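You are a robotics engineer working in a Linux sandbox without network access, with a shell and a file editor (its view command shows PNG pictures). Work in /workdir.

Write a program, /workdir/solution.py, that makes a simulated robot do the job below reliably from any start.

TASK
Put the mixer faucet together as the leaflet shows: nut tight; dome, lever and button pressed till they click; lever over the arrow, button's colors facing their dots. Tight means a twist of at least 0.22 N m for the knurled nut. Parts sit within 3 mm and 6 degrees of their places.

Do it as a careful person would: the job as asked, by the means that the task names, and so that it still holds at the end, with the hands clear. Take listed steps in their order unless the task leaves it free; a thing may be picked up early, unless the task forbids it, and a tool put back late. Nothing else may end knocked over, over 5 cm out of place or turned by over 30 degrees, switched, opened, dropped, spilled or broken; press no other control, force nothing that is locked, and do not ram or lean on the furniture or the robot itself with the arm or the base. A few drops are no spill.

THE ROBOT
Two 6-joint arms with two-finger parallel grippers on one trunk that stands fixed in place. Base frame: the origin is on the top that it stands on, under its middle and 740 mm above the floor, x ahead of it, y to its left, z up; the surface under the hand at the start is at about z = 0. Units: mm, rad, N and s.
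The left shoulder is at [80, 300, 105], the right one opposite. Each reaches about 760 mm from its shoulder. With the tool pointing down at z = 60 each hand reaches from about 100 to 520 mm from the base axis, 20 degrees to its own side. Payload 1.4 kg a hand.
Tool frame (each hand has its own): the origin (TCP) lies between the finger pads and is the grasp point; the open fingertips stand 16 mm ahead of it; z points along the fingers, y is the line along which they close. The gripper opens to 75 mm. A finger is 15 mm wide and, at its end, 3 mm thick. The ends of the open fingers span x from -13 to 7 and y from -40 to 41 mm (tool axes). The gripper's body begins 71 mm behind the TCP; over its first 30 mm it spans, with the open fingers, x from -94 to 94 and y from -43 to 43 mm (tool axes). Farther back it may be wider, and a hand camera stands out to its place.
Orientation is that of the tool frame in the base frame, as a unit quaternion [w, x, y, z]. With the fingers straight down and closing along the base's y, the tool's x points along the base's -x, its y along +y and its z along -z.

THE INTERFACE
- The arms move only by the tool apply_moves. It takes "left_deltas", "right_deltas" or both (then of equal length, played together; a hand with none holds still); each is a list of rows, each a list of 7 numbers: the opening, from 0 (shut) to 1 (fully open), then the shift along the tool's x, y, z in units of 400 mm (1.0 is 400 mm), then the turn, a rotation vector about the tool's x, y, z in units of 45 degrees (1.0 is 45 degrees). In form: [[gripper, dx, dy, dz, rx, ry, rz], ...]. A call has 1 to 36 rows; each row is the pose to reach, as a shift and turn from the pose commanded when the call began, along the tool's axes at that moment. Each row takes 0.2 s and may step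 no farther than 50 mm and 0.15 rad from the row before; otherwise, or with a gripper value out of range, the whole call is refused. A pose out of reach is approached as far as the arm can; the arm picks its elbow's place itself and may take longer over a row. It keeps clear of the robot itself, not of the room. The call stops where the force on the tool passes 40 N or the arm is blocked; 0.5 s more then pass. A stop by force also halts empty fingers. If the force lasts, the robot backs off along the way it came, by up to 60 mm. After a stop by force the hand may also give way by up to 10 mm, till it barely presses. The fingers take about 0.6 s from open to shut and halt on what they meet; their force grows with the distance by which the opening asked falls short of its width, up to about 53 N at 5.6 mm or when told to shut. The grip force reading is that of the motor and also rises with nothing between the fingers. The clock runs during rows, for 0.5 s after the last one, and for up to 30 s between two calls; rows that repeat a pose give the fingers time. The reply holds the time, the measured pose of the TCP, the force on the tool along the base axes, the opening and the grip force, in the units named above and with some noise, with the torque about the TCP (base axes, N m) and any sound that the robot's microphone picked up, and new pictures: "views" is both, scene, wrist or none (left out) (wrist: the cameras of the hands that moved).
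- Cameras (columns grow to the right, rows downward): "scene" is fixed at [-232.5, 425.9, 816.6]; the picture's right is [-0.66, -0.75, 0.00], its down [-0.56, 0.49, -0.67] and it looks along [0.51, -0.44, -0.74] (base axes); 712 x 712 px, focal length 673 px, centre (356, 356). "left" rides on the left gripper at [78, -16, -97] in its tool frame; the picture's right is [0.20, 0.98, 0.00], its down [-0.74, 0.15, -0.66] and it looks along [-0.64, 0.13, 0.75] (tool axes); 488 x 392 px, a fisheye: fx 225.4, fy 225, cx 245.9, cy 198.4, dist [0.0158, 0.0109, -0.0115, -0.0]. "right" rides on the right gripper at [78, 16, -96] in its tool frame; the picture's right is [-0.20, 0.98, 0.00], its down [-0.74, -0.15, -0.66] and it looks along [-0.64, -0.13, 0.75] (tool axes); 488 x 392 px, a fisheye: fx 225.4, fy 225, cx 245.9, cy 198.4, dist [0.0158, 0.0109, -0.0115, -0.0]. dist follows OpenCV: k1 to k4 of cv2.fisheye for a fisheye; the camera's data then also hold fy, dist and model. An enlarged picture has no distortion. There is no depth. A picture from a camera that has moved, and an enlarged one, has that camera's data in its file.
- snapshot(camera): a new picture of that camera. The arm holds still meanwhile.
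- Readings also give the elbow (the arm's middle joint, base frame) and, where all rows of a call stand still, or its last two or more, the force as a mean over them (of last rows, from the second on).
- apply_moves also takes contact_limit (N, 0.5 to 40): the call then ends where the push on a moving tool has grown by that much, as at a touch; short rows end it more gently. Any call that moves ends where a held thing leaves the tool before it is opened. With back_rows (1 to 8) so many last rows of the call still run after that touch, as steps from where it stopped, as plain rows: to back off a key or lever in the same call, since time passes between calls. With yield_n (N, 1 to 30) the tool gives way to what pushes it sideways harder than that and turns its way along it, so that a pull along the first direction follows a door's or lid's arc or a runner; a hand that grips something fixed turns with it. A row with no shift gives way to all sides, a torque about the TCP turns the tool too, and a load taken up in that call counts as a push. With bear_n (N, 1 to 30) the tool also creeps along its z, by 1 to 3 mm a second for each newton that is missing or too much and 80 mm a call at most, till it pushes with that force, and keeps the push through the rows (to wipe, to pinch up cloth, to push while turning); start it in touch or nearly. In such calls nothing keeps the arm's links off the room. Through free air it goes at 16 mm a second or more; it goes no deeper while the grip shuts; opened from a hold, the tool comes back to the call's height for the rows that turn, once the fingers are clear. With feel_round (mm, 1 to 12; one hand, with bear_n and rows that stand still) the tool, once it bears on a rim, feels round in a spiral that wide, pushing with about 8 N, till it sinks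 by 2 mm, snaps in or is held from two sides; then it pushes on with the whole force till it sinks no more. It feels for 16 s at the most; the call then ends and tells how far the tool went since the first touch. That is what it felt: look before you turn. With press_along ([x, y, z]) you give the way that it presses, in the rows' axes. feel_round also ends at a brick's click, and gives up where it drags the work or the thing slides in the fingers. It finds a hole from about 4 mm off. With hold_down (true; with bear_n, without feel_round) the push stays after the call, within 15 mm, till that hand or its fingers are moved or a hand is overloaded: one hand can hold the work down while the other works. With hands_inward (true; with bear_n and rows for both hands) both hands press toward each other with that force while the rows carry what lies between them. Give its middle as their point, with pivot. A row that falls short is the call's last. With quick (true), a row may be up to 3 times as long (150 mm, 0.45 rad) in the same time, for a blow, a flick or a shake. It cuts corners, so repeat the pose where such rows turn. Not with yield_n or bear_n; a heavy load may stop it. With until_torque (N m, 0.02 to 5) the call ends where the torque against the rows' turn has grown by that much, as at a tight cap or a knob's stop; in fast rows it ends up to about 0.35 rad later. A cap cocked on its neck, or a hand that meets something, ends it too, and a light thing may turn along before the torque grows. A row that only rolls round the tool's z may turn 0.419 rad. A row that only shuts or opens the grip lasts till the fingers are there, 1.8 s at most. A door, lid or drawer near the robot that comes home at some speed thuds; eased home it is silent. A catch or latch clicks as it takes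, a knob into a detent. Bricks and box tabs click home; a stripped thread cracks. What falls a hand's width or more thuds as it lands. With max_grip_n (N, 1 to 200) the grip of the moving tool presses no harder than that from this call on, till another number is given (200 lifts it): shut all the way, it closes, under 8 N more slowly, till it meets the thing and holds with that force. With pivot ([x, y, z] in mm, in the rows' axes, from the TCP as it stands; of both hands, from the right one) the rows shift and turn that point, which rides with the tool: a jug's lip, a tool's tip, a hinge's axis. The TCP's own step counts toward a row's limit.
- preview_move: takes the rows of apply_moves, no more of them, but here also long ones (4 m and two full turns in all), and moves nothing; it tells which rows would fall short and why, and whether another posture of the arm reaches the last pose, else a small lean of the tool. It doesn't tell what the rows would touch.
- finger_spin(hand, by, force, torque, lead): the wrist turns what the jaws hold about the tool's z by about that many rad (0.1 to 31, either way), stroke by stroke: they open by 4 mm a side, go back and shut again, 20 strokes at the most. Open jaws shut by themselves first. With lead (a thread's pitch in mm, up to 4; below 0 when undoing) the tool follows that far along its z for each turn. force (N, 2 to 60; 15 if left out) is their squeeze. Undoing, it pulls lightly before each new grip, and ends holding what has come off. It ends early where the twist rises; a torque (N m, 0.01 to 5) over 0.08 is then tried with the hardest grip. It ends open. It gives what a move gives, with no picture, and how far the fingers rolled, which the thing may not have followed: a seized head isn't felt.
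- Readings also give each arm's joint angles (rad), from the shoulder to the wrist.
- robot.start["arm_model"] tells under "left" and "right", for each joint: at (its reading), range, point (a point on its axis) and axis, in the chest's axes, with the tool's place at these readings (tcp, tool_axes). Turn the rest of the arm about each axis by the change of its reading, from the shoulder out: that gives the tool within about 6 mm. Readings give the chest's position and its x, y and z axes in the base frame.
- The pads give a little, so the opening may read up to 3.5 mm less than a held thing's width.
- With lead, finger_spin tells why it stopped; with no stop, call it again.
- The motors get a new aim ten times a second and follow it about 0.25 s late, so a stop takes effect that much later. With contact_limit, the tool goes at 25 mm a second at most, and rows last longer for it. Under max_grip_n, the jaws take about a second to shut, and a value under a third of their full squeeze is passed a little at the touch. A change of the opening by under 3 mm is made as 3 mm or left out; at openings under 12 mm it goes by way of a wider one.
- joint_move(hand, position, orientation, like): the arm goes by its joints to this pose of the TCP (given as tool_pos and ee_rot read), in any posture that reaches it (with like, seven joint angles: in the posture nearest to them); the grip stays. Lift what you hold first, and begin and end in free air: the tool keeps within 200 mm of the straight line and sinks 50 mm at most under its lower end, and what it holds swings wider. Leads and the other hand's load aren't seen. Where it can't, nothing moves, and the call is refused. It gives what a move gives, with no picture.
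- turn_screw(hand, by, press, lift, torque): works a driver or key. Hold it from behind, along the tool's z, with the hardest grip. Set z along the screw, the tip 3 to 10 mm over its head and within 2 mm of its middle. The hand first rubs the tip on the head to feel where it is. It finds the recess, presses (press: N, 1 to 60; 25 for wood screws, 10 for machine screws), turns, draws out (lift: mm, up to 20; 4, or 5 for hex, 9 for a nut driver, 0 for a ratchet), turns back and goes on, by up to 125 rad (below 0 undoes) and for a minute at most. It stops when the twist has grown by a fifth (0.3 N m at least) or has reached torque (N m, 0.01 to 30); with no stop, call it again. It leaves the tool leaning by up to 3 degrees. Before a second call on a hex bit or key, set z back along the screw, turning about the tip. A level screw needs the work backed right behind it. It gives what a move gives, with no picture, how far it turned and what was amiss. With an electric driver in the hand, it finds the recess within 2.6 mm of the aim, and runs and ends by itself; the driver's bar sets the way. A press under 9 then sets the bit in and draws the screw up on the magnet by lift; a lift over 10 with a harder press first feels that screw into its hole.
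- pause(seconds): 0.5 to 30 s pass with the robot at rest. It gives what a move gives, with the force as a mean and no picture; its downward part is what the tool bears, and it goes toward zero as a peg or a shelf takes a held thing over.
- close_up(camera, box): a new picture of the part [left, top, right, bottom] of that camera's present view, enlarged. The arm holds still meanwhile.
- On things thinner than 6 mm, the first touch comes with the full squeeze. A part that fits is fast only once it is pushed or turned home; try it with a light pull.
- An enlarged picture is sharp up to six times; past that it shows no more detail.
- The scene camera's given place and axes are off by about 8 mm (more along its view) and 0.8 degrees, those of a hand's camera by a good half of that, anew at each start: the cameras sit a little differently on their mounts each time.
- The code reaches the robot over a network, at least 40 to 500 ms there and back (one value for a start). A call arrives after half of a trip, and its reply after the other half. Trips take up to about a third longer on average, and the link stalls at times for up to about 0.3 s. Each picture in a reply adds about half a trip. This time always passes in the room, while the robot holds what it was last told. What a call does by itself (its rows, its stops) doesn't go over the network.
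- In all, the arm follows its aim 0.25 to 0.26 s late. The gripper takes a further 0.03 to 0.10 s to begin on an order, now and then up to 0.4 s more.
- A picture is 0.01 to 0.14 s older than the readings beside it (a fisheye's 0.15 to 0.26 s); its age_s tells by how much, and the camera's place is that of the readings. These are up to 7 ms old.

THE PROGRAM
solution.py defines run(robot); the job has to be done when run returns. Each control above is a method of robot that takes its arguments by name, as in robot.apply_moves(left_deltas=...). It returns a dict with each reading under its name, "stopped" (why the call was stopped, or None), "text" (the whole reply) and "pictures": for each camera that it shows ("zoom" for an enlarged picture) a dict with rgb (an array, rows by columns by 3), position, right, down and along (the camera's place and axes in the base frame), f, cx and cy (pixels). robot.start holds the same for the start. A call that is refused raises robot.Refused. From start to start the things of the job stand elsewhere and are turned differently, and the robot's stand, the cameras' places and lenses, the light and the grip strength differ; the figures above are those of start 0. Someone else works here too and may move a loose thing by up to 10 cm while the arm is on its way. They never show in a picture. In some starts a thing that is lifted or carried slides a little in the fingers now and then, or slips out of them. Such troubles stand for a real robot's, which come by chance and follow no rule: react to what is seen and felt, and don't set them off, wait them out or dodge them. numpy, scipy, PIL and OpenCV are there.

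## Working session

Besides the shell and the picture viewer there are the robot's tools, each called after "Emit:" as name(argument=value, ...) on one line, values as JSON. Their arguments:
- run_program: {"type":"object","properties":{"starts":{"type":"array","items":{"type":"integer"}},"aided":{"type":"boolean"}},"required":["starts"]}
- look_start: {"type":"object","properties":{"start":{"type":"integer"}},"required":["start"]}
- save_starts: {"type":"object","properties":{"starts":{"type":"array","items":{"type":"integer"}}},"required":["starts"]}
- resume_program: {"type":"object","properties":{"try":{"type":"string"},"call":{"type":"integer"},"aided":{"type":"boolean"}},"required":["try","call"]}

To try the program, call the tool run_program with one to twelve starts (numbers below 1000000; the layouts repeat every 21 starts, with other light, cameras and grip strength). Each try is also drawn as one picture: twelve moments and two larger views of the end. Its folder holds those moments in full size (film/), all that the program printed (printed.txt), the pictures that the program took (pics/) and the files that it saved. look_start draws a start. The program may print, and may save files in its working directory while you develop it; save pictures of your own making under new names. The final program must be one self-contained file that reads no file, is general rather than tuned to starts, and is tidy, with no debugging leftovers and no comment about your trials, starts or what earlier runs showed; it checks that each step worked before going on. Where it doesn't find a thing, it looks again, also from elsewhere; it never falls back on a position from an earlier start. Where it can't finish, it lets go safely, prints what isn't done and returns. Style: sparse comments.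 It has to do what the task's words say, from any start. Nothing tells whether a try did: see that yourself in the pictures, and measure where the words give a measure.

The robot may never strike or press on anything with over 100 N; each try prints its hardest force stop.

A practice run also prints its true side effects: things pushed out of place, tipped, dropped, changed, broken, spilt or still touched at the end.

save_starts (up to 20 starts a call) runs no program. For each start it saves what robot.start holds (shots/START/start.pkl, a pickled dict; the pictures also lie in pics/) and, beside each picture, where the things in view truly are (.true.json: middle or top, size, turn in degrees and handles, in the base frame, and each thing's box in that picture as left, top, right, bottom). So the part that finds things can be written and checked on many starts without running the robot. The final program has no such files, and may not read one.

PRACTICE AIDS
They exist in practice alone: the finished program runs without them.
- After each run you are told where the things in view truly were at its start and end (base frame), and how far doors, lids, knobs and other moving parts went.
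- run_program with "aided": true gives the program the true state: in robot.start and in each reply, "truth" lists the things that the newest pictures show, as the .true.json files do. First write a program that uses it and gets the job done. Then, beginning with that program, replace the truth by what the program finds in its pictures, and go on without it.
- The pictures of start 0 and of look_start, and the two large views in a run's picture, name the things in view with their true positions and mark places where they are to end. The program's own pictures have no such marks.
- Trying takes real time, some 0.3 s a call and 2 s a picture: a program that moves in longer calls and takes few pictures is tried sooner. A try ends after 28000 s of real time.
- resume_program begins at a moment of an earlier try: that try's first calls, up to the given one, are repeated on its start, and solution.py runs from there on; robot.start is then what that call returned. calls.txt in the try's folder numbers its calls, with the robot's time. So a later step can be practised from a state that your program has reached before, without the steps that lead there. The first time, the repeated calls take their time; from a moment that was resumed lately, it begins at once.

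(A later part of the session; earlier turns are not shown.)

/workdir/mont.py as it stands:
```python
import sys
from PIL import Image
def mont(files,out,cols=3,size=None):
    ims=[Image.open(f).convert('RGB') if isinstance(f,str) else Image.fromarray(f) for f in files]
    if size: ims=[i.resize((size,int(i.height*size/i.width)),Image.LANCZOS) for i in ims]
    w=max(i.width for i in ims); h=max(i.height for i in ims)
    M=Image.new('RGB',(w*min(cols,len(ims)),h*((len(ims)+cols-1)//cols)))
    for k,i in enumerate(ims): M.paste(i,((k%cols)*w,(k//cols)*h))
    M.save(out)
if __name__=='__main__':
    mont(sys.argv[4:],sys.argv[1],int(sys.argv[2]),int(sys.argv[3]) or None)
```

View /tmp/m.jpg

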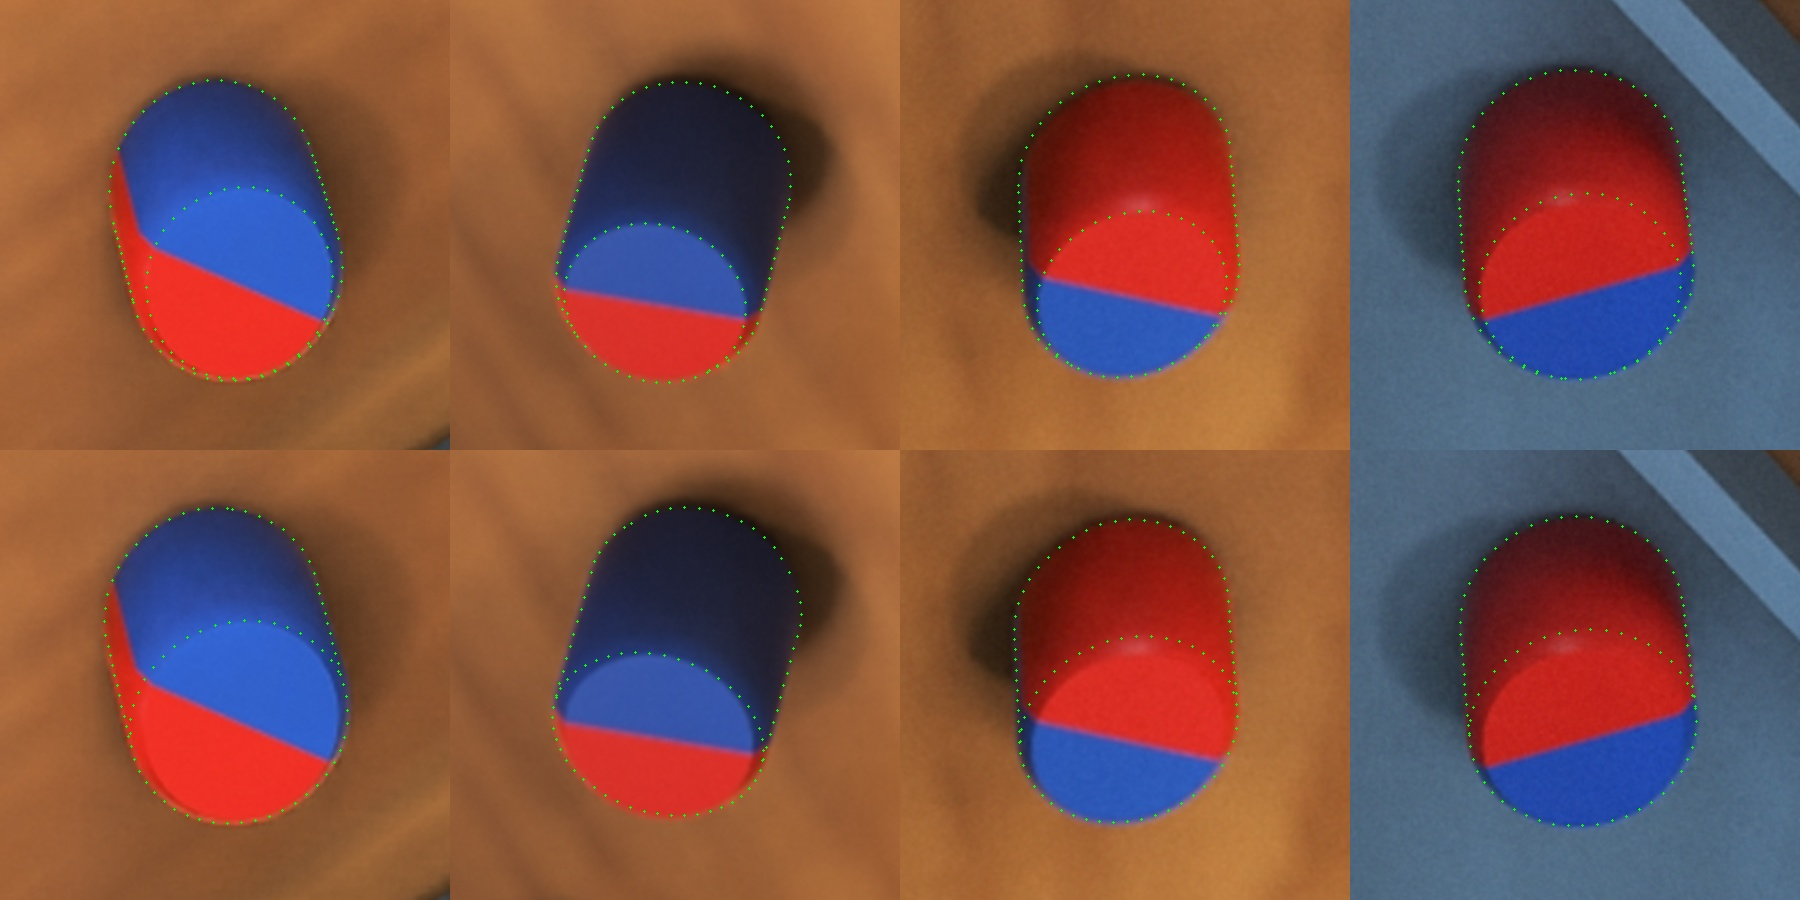

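```bash
cd /workdir; sed -n '/^lever right 1.9/,/seat #74/p' runs/039_start26/log.txt | cut -c1-150 | grep -v "  pre \|weigh"; python3 mont.py /tmp/m.jpg 3 660 runs/039_start26/v_03[678]_seat.jpg runs/039_start31/v_039_seat.jpg runs/039_start40/v_037_seat.jpg runs/039_start40/v_039_seat.jpg; grep -B1 "seat #3[678] upper" runs/039_start26/log.txt | cut -c1-150
```

```text
lever right 1.9 spare 15 h 10.0 [  0.   -0.  143.5] yaw -0.0 tilt 0.0 lean 29.0
  grasp miss [ 0.32 -0.62  0.84] width 33.0 [ 1.2 -0.8 -0.1]
  hand #66 lever: [ -1.57  -5.48 170.71] yaw 0.9 tilt 3.5 score 0.64
   moved in hand [-0.57 -2.47  0.49] [-1.11  1.3   0.7 ]
== CKPT call 524 t=1090.9 real=1096 wait=957 pics=119 rss=419 hover lever
  trim [-0.11  0.42  0.44]
  hand #67 lever: [  0.02  -0.89 171.18] yaw 0.0 tilt 0.3 score 0.65
   moved in hand [ 0.17 -0.01 -0.07] [-0.17 -0.    0.01]
  settle [-0.43  0.14 -0.66] [ -0.55   0.56 162.78] yaw -0.1 tilt 0.1
    slide 156.8 [  0.36   0.74 158.86] yaw -0.1 tilt 0.1 [ 0.8  2.3 -0.2]
    slide 149.9 [  0.25   1.31 158.35] yaw -0.1 tilt 1.3 [0.6 0.9 3.8]
    wiggle 0 [2. 0.] 5.0 [0. 0.] [  3.59  -3.1  158.51] yaw 1.5 tilt 0.3 [ 0.   0.5 -0.1]
    wiggle 1 [-1.94  0.92] 3.1 [-0.51  1.06] [  1.12  -1.19 158.01] yaw -2.4 tilt 1.1 [ 1.2 -2.5 -1.9]
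    wiggle 2 [ 1.46 -1.78] 5.5 [-1.46  1.82] [  4.07  -2.52 157.27] yaw 2.2 tilt 0.3 [1.  1.2 1.2]
    wiggle 3 [-0.6   2.38] 3.8 [-2.28  2.17] [  1.17   0.78 157.8 ] yaw -3.6 tilt 1.4 [ 1.2 -2.  -1. ]
    wiggle 4 [-0.51 -2.55] 5.4 [-2.84  2.77] [  2.08  -0.52 157.98] yaw 2.5 tilt 1.8 [3.1 2.5 0.9]
    wiggle 5 [1.64 2.21] 7.1 [-3.65  2.29] [  1.08   2.84 157.86] yaw -4.2 tilt 1.6 [ 0.8 -2.5 -3.1]
    wiggle 6 [-2.56 -1.37] 6.9 [-3.52  2.23] [ -6.21  -1.18 158.15] yaw 3.9 tilt 1.0 [1.3 1.7 2.1]
    wiggle 7 [3.05 0.15] 5.4 [-2.46  2.3 ] [ -0.6    1.28 158.2 ] yaw -3.6 tilt 0.6 [-1.6 -1.7 -1.8]
    wiggle 8 [-2.96  1.22] 7.4 [-1.4   2.09] [ -4.44   2.44 158.3 ] yaw 4.2 tilt 1.2 [1.9 0.7 3.2]
    wiggle 9 [ 2.25 -2.48] 6.5 [-0.98  1.85] [  1.47  -2.42 158.37] yaw -4.8 tilt 0.7 [-0.6 -0.6 -1.3]
    wiggle 10 [-1.02  3.35] 6.7 [-0.78  1.96] [ -2.44   3.4  158.22] yaw 5.2 tilt 1.0 [0.8 0.1 2.7]
    wiggle 11 [-0.53 -3.61] 6.6 [-0.39  2.07] [  1.02   0.97 158.72] yaw -5.6 tilt 1.7 [1.  1.8 1.7]
    wiggle 12 [2.1  3.16] 8.7 [-0.89  0.82] [  0.22   3.52 158.19] yaw 6.7 tilt 1.4 [-1.7 -2.2 -0.2]
    wiggle 13 [-3.38 -2.04] 9.1 [-0.36  0.84] [ -3.44  -1.3  158.36] yaw -7.1 tilt 1.6 [1.6 1.3 2. ]
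    wiggle 14 [4.08 0.41] 9.3 [-0.37  0.75] [  5.44  -0.65 156.62] yaw 8.2 tilt 1.0 [-0.3  0.5 -0.1]
    wiggle 15 [-4.01  1.42] 8.7 [-0.81  1.19] [ -9.56   2.23 158.07] yaw -8.7 tilt 1.0 [ 0.4 -1.  -0.8]
    wiggle 16 [ 3.12 -3.1 ] 5.5 [0.82 1.08] [  2.98  -3.07 158.17] yaw 9.4 tilt 0.6 [-1.5  1.8  4. ]
    wiggle 17 [-1.55  4.28] 5.4 [0.83 1.19] [  2.5    0.63 156.94] yaw -10.1 tilt 1.9 [ 1.3 -2.5 -1.5]
    wiggle 18 [-0.44 -4.68] 8.8 [-0.42  2.42] [  3.43  -1.77 157.45] yaw 9.0 tilt 1.8 [3.  3.8 1.6]
    wiggle 19 [2.48 4.17] 11.3 [-1.61  1.67] [  2.6    0.77 156.46] yaw -10.8 tilt 2.8 [ 0.2 -4.2 -0.8]
    wiggle 20 [-4.15 -2.79] 13.6 [-1.68  2.81] [-12.59  -3.4  158.29] yaw 10.4 tilt 1.2 [1.6 1.7 4. ]
    wiggle 21 [4.94 0.75] 8.8 [0.82 3.12] [  7.66   3.46 158.02] yaw -10.3 tilt 1.0 [-1.9 -3.5  0.6]
    wiggle 22 [-4.79  1.43] 6.8 [-0.03  2.44] [ -6.48   3.47 158.24] yaw 10.6 tilt 1.2 [1.  1.8 2.9]
    wiggle 23 [ 3.72 -3.34] 6.0 [0.44 1.95] [  1.7   -1.6  158.14] yaw -9.8 tilt 1.3 [-1.   0.   0.2]
    wiggle 24 [-1.93  4.61] 7.4 [1.01 1.56] [ -2.41   5.75 158.11] yaw 10.4 tilt 1.7 [0.4 0.3 4.3]
    wiggle 25 [-0.22 -5.  ] 6.9 [1.12 1.34] [  0.78  -4.75 158.11] yaw -10.7 tilt 1.4 [-0.4 -0.8 -0.4]
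    wiggle 26 [2.33 4.42] 6.7 [0.79 1.4 ] [ -0.09   3.02 158.19] yaw 11.1 tilt 1.5 [-0.4 -0.6  2.2]
    wiggle 27 [-4. -3.] 8.0 [1.48 1.94] [ -1.42  -0.35 158.35] yaw -11.0 tilt 2.1 [1.  0.  1.4]
    wiggle 28 [4.9 1. ] 10.0 [0.68 1.27] [  5.94   0.04 156.39] yaw 11.5 tilt 1.4 [-1.8  0.8  3. ]
    wiggle 29 [-4.86  1.19] 9.6 [0.33 1.69] [ -3.68   1.64 157.95] yaw -11.9 tilt 2.2 [ 0.6 -1.5  0.8]
    wiggle 30 [ 3.88 -3.15] 10.3 [-0.06  1.68] [  6.32  -4.   157.8 ] yaw 11.6 tilt 0.8 [-0.2  1.4  3.2]
    wiggle 31 [-2.16  4.51] 8.6 [-0.82  2.06] [  0.84   0.45 157.46] yaw -12.3 tilt 2.7 [ 1.5 -3.6 -0.8]
lever: the lever does not go on
lever right 1.1 spare 15 h 11.0 [  -1.36 -340.79    5.45] yaw 19.7 tilt 11.2 lean 31.0
  hand #68 lever: [  -2.88 -341.07   72.5 ] yaw 19.2 tilt 9.7 score 0.63
   moved in hand [0.56 0.41 0.15] [ 0.15 -0.06 -0.1 ]
lever right 1.9 spare 15 h 10.0 [  0.    0.  143.5] yaw 0.0 tilt 0.0 lean 29.0
  grasp miss [ 0.7  -0.03 -1.44] width 33.2 [ 0.3 -0.2 -0.2]
  hand #72 lever: [  1.93  -2.83 167.69] yaw 0.0 tilt 1.5 score 0.58
   moved in hand [ 1.18 -0.46 -0.77] [ 0.57  0.47 -0.22]
== CKPT call 602 t=1210.8 real=1249 wait=1105 pics=126 rss=419 hover lever
  trim [-0.08  0.05  0.27]
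  hand #73 lever: [ -1.64  -0.6  169.43] yaw -0.2 tilt 1.2 score 0.68
   moved in hand [-1.38 -0.25  0.34] [-0.57 -0.24 -0.12]
  settle [-0.23  0.26  0.4 ] [ -0.31   0.32 163.67] yaw 0.0 tilt 0.1
    slide 157.7 [ -0.44   0.07 158.87] yaw 0.1 tilt 0.2 [-0.7  0.5 -1.5]
    slide 149.9 [  0.82  -0.54 156.61] yaw -0.1 tilt 0.7 [0.8 1.6 2. ]
    wiggle 0 [2. 0.] 5.0 [0. 0.] [  1.62  -1.47 153.47] yaw 1.9 tilt 1.0 [-0.4  0.8 -2. ]
    slide 147.5 [  0.42  -0.03 147.27] yaw 0.7 tilt 0.7 [1.6 0.9 0. ]
    slide 142.8 [  0.54   0.13 144.13] yaw -0.2 tilt 0.4 [2.  1.6 1.6]
  seat #74 lever: [  0.34   0.2  145.35] yaw -0.0 tilt 2.9 score 0.63
   weigh 0.35 0.38 [-0.41 -1.29 -1.43] [ 4.18 -9.39  7.99]
  seat #36 upper glide ring: [ -0.32  -0.43 112.26] yaw -118.5 tilt 20.9 score 0.35
   weigh 0.37 0.42 [-0.46 -3.64 -5.26] [ 9.87 -2.01 10.63]
  seat #37 upper glide ring: [  0.14  -0.7  112.57] yaw -118.6 tilt 18.2 score 0.37
   weigh 0.71 0.36 [-0.05  0.44  8.41] [31.01 -8.8   9.78]
  seat #38 upper glide ring: [ -0.2   -0.77 100.23] yaw -118.7 tilt 1.5 score 0.71
```

View /tmp/m.jpg

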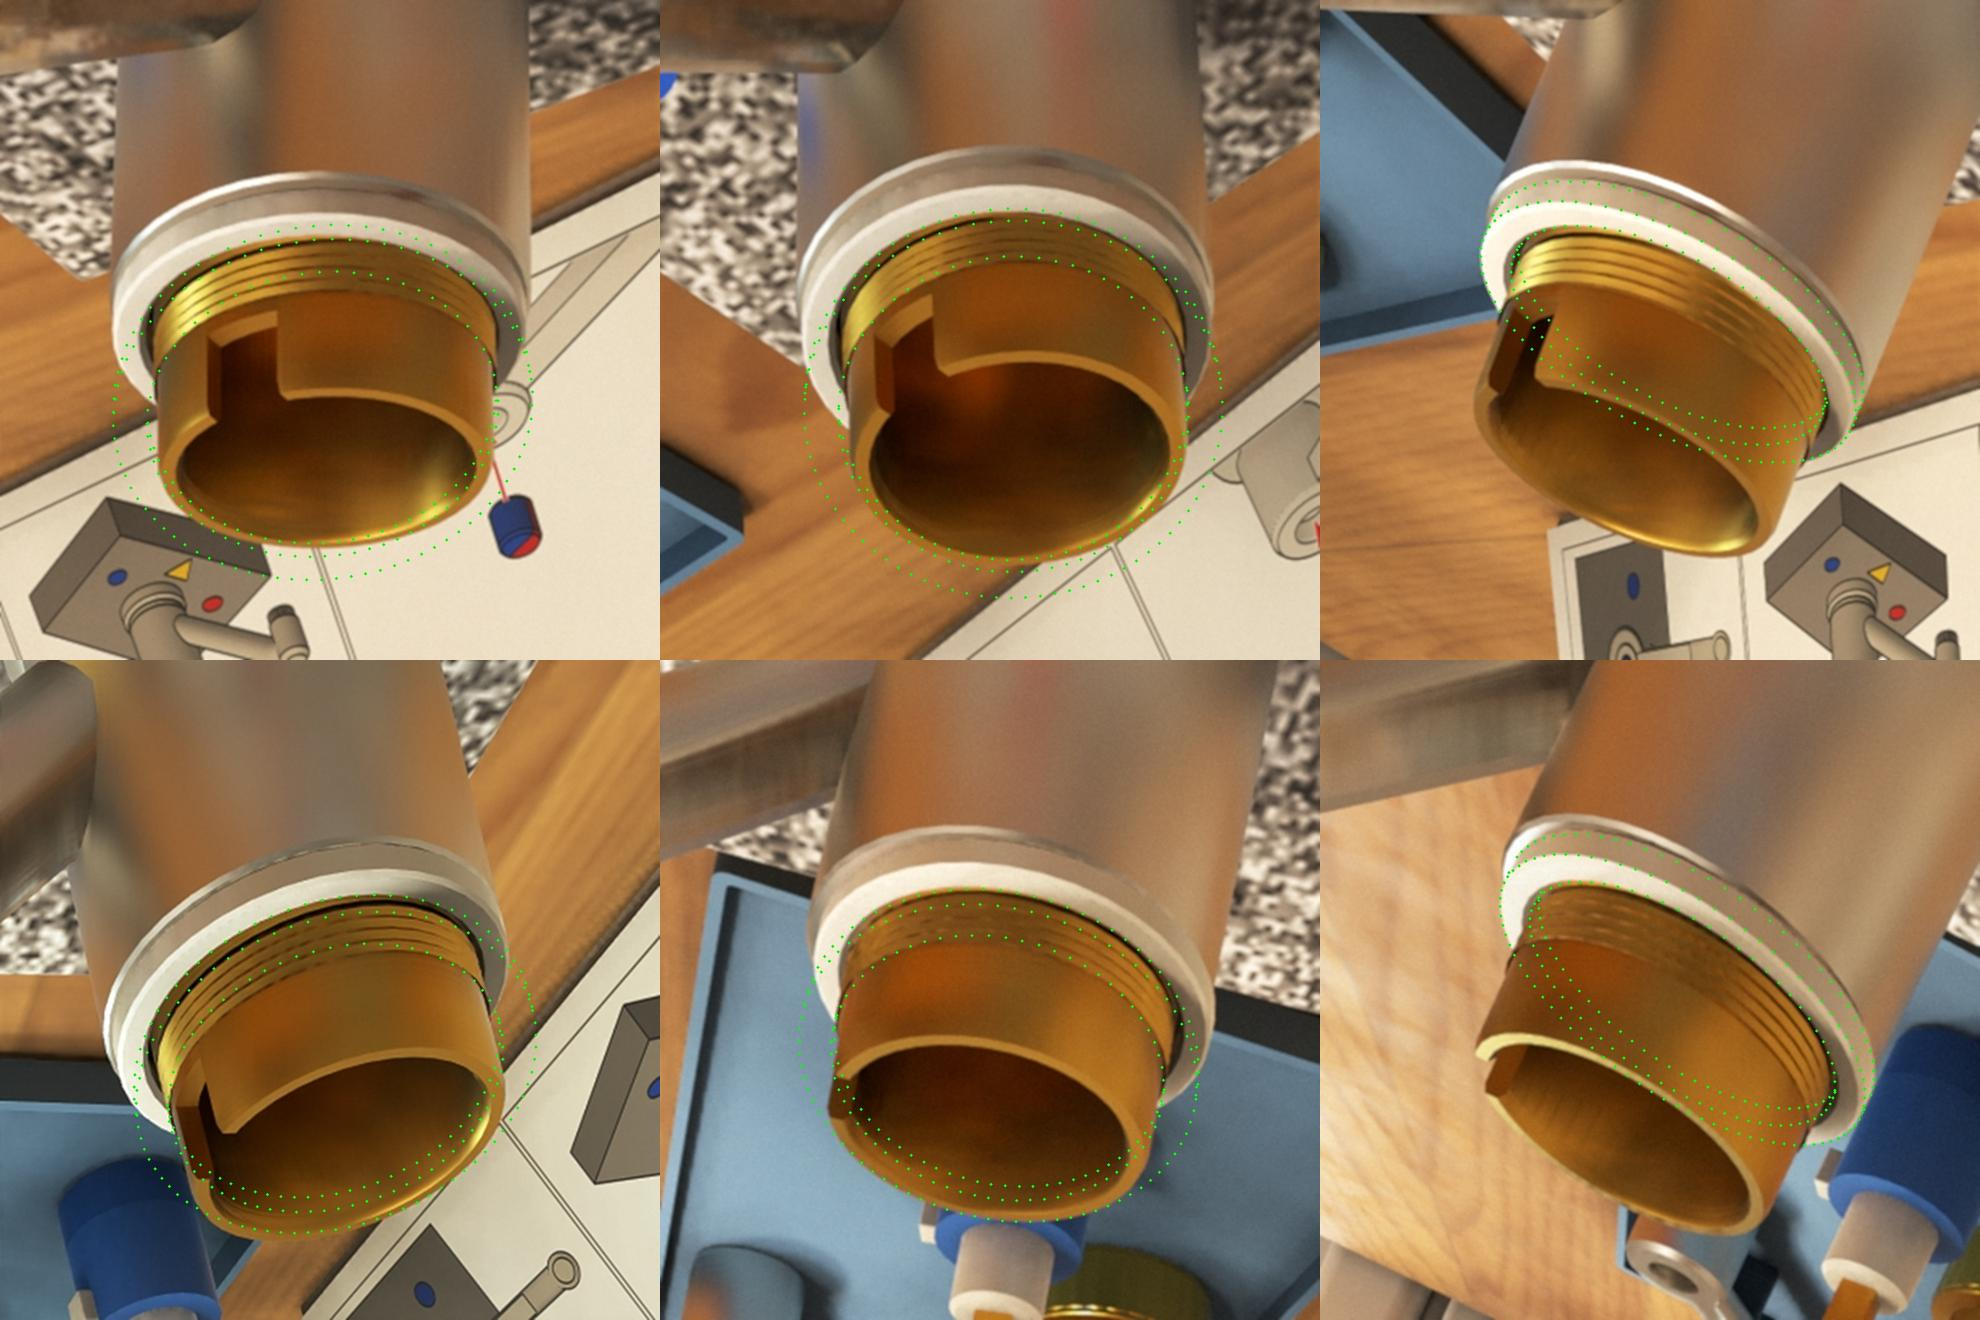

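```bash
cd /workdir; for r in runs/03[2-9]*; do sed -n '/hover lever/,/seat.*lever\|does not/p' $r/log.txt | grep "trim\|hand\|settle\|slide\|wiggle\|seat" | grep -v "moved in" | awk -v r=$r 'BEGIN{p=0} {if(!p){print "== " r; p=1}; if($1=="wiggle"){w=$0; n++} else {if(n){print w; n=0}; print}}' | cut -c1-130; done
```

```text
== runs/032_start4
  trim [1.27 1.01 0.32]
  hand #58 lever: [  0.26   0.19 172.19] yaw -0.1 tilt 0.7 score 0.61
  settle [ 0.23  0.59 -3.76] [  1.5    1.6  159.24] yaw 0.1 tilt 0.5
    slide 153.2 [  1.79   1.49 158.46] yaw 0.2 tilt 1.2 [-0.8 -0.3  2.7]
    wiggle 15 [-4.01  1.42] 5.7 [1.21 0.26] [  3.43  -0.87 154.09] yaw -6.0 tilt 1.9 [ 3.6 -2.5 -0.6]
    slide 148.1 [  4.29  -0.12 152.35] yaw 0.1 tilt 2.0 [-0.7  0.7 -1.3]
    wiggle 7 [3.05 0.15] 14.0 [-5.22  1.8 ] [  5.78   1.88 149.41] yaw -4.5 tilt 1.5 [-1.5 -2.8  0.3]
    slide 144.5 [  4.32  -0.2  149.48] yaw 0.1 tilt 1.4 [ 0.8 -0.3  0.3]
    wiggle 7 [3.05 0.15] 14.0 [-4.9   1.84] [  5.89   2.15 146.81] yaw -3.9 tilt 1.6 [-1.7 -4.   1.5]
  seat #59 lever: [  2.09   3.09 145.28] yaw -1.5 tilt 5.2 score 0.59
== runs/033_start1
  trim [-0.16  0.56  0.1 ]
  hand #61 lever: [  2.1   -0.83 170.74] yaw -0.4 tilt 0.5 score 0.63
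  settle [-0.42  0.12 -0.96] [ -0.58   0.68 162.04] yaw -0.1 tilt 0.1
    slide 156.0 [  0.28   1.12 158.79] yaw 0.0 tilt 0.3 [0.7 1.  1.2]
    slide 149.8 [  0.22   1.26 157.98] yaw 0.0 tilt 1.4 [-0.4  0.5  4.8]
    wiggle 15 [-4.01  1.42] 8.4 [-1.26  0.44] [  1.52   1.23 152.3 ] yaw -7.5 tilt 2.3 [ 5.  -1.2 -1.3]
    slide 146.3 [  3.42  -0.32 146.79] yaw -0.3 tilt 1.3 [1.3 1.8 0.6]
  seat #62 lever: [  1.01   0.86 144.95] yaw 1.6 tilt 2.5 score 0.61
== runs/033_start14
  trim [-0.53 -0.58  0.21]
  hand #69 lever: [  0.81   1.07 171.84] yaw 0.4 tilt 1.3 score 0.62
  settle [-0.23 -0.01 -2.85] [ -0.76  -0.58 160.15] yaw 0.2 tilt 0.5
    slide 154.2 [ -0.12  -1.96 158.84] yaw 0.1 tilt 1.0 [ 0.8 -0.2  4. ]
    wiggle 1 [-1.94  0.92] 4.1 [-0.67 -0.71] [  2.68  -1.58 154.27] yaw -0.7 tilt 0.6 [ 2.9 -0.3 -0.6]
    slide 148.3 [  3.17  -0.76 148.  ] yaw 0.1 tilt 0.5 [ 2.  -0.6  0.6]
    slide 144.5 [  2.65  -1.44 144.66] yaw 0.4 tilt 0.6 [ 2.1 -1.1  0.3]
  seat #70 lever: [  0.58   0.76 145.99] yaw 0.6 tilt 3.4 score 0.63
== runs/033_start3
  trim [0.31 0.61 0.14]
  hand #70 lever: [  0.43  -0.25 172.33] yaw 2.0 tilt 1.3 score 0.70
  settle [ 0.05 -0.    0.07] [  0.36   0.61 163.07] yaw -0.0 tilt 0.2
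    slide 157.1 [  1.14   0.69 157.9 ] yaw 0.1 tilt 0.2 [0.6 1.  2.2]
    slide 148.9 [  2.32  -0.59 149.86] yaw -0.0 tilt 1.0 [1.4 0.4 0.2]
    slide 144.5 [  2.37  -1.   146.22] yaw -0.2 tilt 0.7 [1.4 0.7 0. ]
  seat #71 lever: [  0.63   0.63 145.17] yaw -0.1 tilt 3.0 score 0.64
== runs/033_start5
  trim [-0.29  0.4  -0.05]
  hand #69 lever: [  3.33  -1.28 167.9 ] yaw -0.3 tilt 1.5 score 0.69
  settle [-0.2   0.03 -0.22] [ -0.49   0.42 162.78] yaw -0.1 tilt 0.1
    slide 156.8 [ -0.79   1.22 158.62] yaw 0.0 tilt 0.4 [2.  1.1 1.5]
    slide 149.6 [ -0.37   1.06 158.26] yaw -0.1 tilt 1.2 [-1.4  1.3  5.1]
    wiggle 16 [ 3.12 -3.1 ] 10.8 [-0.69  1.75] [  4.28  -0.11 149.89] yaw 6.6 tilt 1.7 [-1.5  4.5 -0.1]
    slide 144.5 [  2.6    1.48 149.83] yaw 0.2 tilt 1.1 [ 0.9  0.6 -0.8]
    wiggle 0 [2. 0.] 6.0 [0. 0.] [  3.29   0.29 146.73] yaw 1.0 tilt 1.0 [1.6 2.  0.9]
  seat #70 lever: [ -0.51   0.46 145.87] yaw 0.1 tilt 2.3 score 0.63
== runs/036_start2
  trim [ 0.07 -0.33 -0.02]
  hand #61 lever: [  2.9   -1.28 170.57] yaw -0.8 tilt 0.5 score 0.63
  settle [-0.21 -0.06  0.44] [ -0.14  -0.39 163.43] yaw 0.1 tilt 0.1
    slide 157.4 [ -0.94  -0.09 159.6 ] yaw 0.3 tilt 0.1 [1.5 0.8 1.8]
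    slide 150.6 [ -0.59  -0.34 159.2 ] yaw 0.2 tilt 1.1 [-0.7  0.5  6.9]
    wiggle 0 [2. 0.] 5.0 [0. 0.] [  2.57  -3.2  155.21] yaw 1.3 tilt 1.1 [-1.   0.6 -0.6]
    slide 149.2 [  1.71  -1.73 147.72] yaw -0.1 tilt 0.2 [1.9 0.2 0.3]
    slide 142.5 [  1.62  -1.47 144.23] yaw -0.3 tilt 0.6 [1.2 0.3 1.7]
  seat #62 lever: [  0.39   0.21 145.01] yaw 0.7 tilt 1.2 score 0.63
== runs/036_start6
  trim [-0.29  0.59  0.07]
  hand #92 lever: [  0.69   1.16 171.52] yaw -0.3 tilt 0.4 score 0.70
  settle [ 0.5  -0.06 -0.59] [  0.2    0.53 162.48] yaw 0.2 tilt 0.3
    slide 156.5 [ -0.58   1.19 158.34] yaw 0.1 tilt 0.6 [0.9 0.6 1.3]
    slide 149.3 [ -0.46   1.11 157.91] yaw -0.1 tilt 0.9 [ 1.4 -0.3  5.4]
    wiggle 4 [-0.51 -2.55] 4.6 [-0.11  0.26] [  2.56  -0.16 152.97] yaw 2.9 tilt 0.2 [1.5 2.3 0.5]
    slide 147.0 [  1.65   1.46 147.24] yaw -0.1 tilt 0.0 [1.3 0.6 0.3]
    slide 142.6 [  1.79   0.92 143.1 ] yaw -0.1 tilt 0.4 [2.6 0.9 0.8]
  seat #93 lever: [  0.16  -0.66 145.36] yaw 1.1 tilt 3.0 score 0.68
== runs/036_start7
  trim [-0.16  0.2   0.14]
  hand #65 lever: [ -0.46  -1.27 172.75] yaw -0.1 tilt 1.4 score 0.60
  settle [ 0.24 -0.25  0.18] [  0.07  -0.05 163.32] yaw -0.2 tilt 0.2
    slide 157.3 [  1.35   1.09 162.62] yaw 0.1 tilt 0.4 [ 0.5 -0.3 -0.5]
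    wiggle 0 [2. 0.] 5.0 [0. 0.] [  2.02  -3.5  160.11] yaw 1.8 tilt 0.7 [-1.3 -0.2 -1.5]
    slide 154.1 [  0.96   1.93 157.8 ] yaw 0.4 tilt 0.4 [0.9 0.5 2.4]
    wiggle 21 [4.94 0.75] 5.7 [-0.56 -0.59] [  4.45  -0.35 155.12] yaw -10.6 tilt 1.6 [-0.5 -1.8  0. ]
    slide 149.1 [  3.9    0.31 149.35] yaw -0.1 tilt 0.8 [ 0.7 -0.1  1. ]
    slide 142.6 [  3.55   0.95 144.98] yaw -0.1 tilt 1.1 [ 1.6  0.1 -0.1]
  seat #66 lever: [  0.02   0.46 145.17] yaw 0.2 tilt 2.7 score 0.67
== runs/039_start26
  trim [-0.11  0.42  0.44]
  hand #67 lever: [  0.02  -0.89 171.18] yaw 0.0 tilt 0.3 score 0.65
  settle [-0.43  0.14 -0.66] [ -0.55   0.56 162.78] yaw -0.1 tilt 0.1
    slide 156.8 [  0.36   0.74 158.86] yaw -0.1 tilt 0.1 [ 0.8  2.3 -0.2]
    slide 149.9 [  0.25   1.31 158.35] yaw -0.1 tilt 1.3 [0.6 0.9 3.8]
    wiggle 31 [-2.16  4.51] 8.6 [-0.82  2.06] [  0.84   0.45 157.46] yaw -12.3 tilt 2.7 [ 1.5 -3.6 -0.8]
  trim [-0.08  0.05  0.27]
  hand #73 lever: [ -1.64  -0.6  169.43] yaw -0.2 tilt 1.2 score 0.68
  settle [-0.23  0.26  0.4 ] [ -0.31   0.32 163.67] yaw 0.0 tilt 0.1
    slide 157.7 [ -0.44   0.07 158.87] yaw 0.1 tilt 0.2 [-0.7  0.5 -1.5]
    slide 149.9 [  0.82  -0.54 156.61] yaw -0.1 tilt 0.7 [0.8 1.6 2. ]
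    wiggle 0 [2. 0.] 5.0 [0. 0.] [  1.62  -1.47 153.47] yaw 1.9 tilt 1.0 [-0.4  0.8 -2. ]
    slide 147.5 [  0.42  -0.03 147.27] yaw 0.7 tilt 0.7 [1.6 0.9 0. ]
    slide 142.8 [  0.54   0.13 144.13] yaw -0.2 tilt 0.4 [2.  1.6 1.6]
  seat #74 lever: [  0.34   0.2  145.35] yaw -0.0 tilt 2.9 score 0.63
== runs/039_start29
  trim [-0.03 -0.42 -0.26]
  hand #78 lever: [ -1.6   -0.41 167.65] yaw 0.2 tilt 0.4 score 0.63
  settle [-0.05 -0.44  0.15] [ -0.07  -0.86 162.88] yaw 0.0 tilt 0.2
    slide 156.9 [  0.17   0.31 160.8 ] yaw 0.1 tilt 0.3 [ 0.6  0.6 -0.6]
    wiggle 0 [2. 0.] 5.0 [0. 0.] [  3.92  -1.59 157.07] yaw 1.7 tilt 1.0 [ 0.2  2.3 -0.1]
    slide 151.1 [  2.2   -0.04 152.32] yaw 0.1 tilt 0.1 [ 0.8  1.7 -0.8]
    slide 143.3 [  1.57  -0.47 144.33] yaw -0.2 tilt 0.6 [0.9 2.1 0.6]
  seat #79 lever: [  0.05  -0.5  144.79] yaw -0.1 tilt 1.0 score 0.67
== runs/039_start31
  trim [-0.09  0.31 -0.  ]
  hand #70 lever: [  3.94  -0.27 170.63] yaw 0.5 tilt 0.7 score 0.64
  settle [-0.47 -0.    0.48] [ -0.56   0.31 163.48] yaw -0.1 tilt 0.1
    slide 157.5 [  0.54   1.38 158.86] yaw -0.1 tilt 0.2 [0.8 0.9 2.1]
    slide 149.9 [  0.3   1.5 158.4] yaw 0.0 tilt 1.5 [ 0.7 -0.1  5. ]
    wiggle 22 [-4.79  1.43] 10.8 [1.77 1.65] [  3.37   1.58 150.65] yaw 6.1 tilt 2.4 [ 5.  -1.2 -0.9]
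    slide 144.6 [  4.45  -0.3  149.7 ] yaw 0.1 tilt 1.9 [ 0.8 -1.2  1.1]
    wiggle 2 [ 1.46 -1.78] 9.2 [-2.15  0.14] [  3.92  -0.81 146.8 ] yaw 1.5 tilt 1.8 [3.3 2.2 0. ]
    slide 142.5 [  3.97   0.25 145.2 ] yaw -0.2 tilt 1.5 [ 0.7 -1.4 -0.8]
  seat #71 lever: [  0.82  -0.27 145.26] yaw -0.7 tilt 2.9 score 0.64
== runs/039_start35
  trim [ 0.15 -0.8   0.53]
  hand #70 lever: [  0.18  -2.4  172.96] yaw -0.3 tilt 1.1 score 0.63
  settle [0.23 0.42 0.49] [  0.38  -0.38 164.03] yaw 0.1 tilt 0.1
    slide 158.0 [  0.74  -0.64 157.66] yaw 0.0 tilt 0.1 [ 1.2 -0.8  0.3]
    slide 148.7 [  0.34  -0.87 152.33] yaw 0.0 tilt 0.4 [ 0.2 -0.2 -0.7]
    slide 143.0 [  0.4   -0.89 143.85] yaw 0.1 tilt 0.7 [ 1.6 -0.5  1.9]
  seat #71 lever: [  0.2    0.73 144.97] yaw -1.3 tilt 2.1 score 0.73
== runs/039_start40
  trim [-0.25  0.35 -0.45]
  hand #68 lever: [ -0.15  -0.45 171.38] yaw -0.2 tilt 1.2 score 0.59
  settle [0.25 0.06 0.03] [ -0.     0.41 162.57] yaw -0.1 tilt 0.3
    slide 156.6 [ -0.21   0.   152.91] yaw 0.1 tilt 0.7 [0.8 0.9 0.4]
    slide 143.9 [ -0.56   0.55 144.71] yaw 0.1 tilt 0.2 [2.  1.9 0.8]
  seat #69 lever: [ -0.58   0.52 145.82] yaw -0.1 tilt 3.0 score 0.68
```

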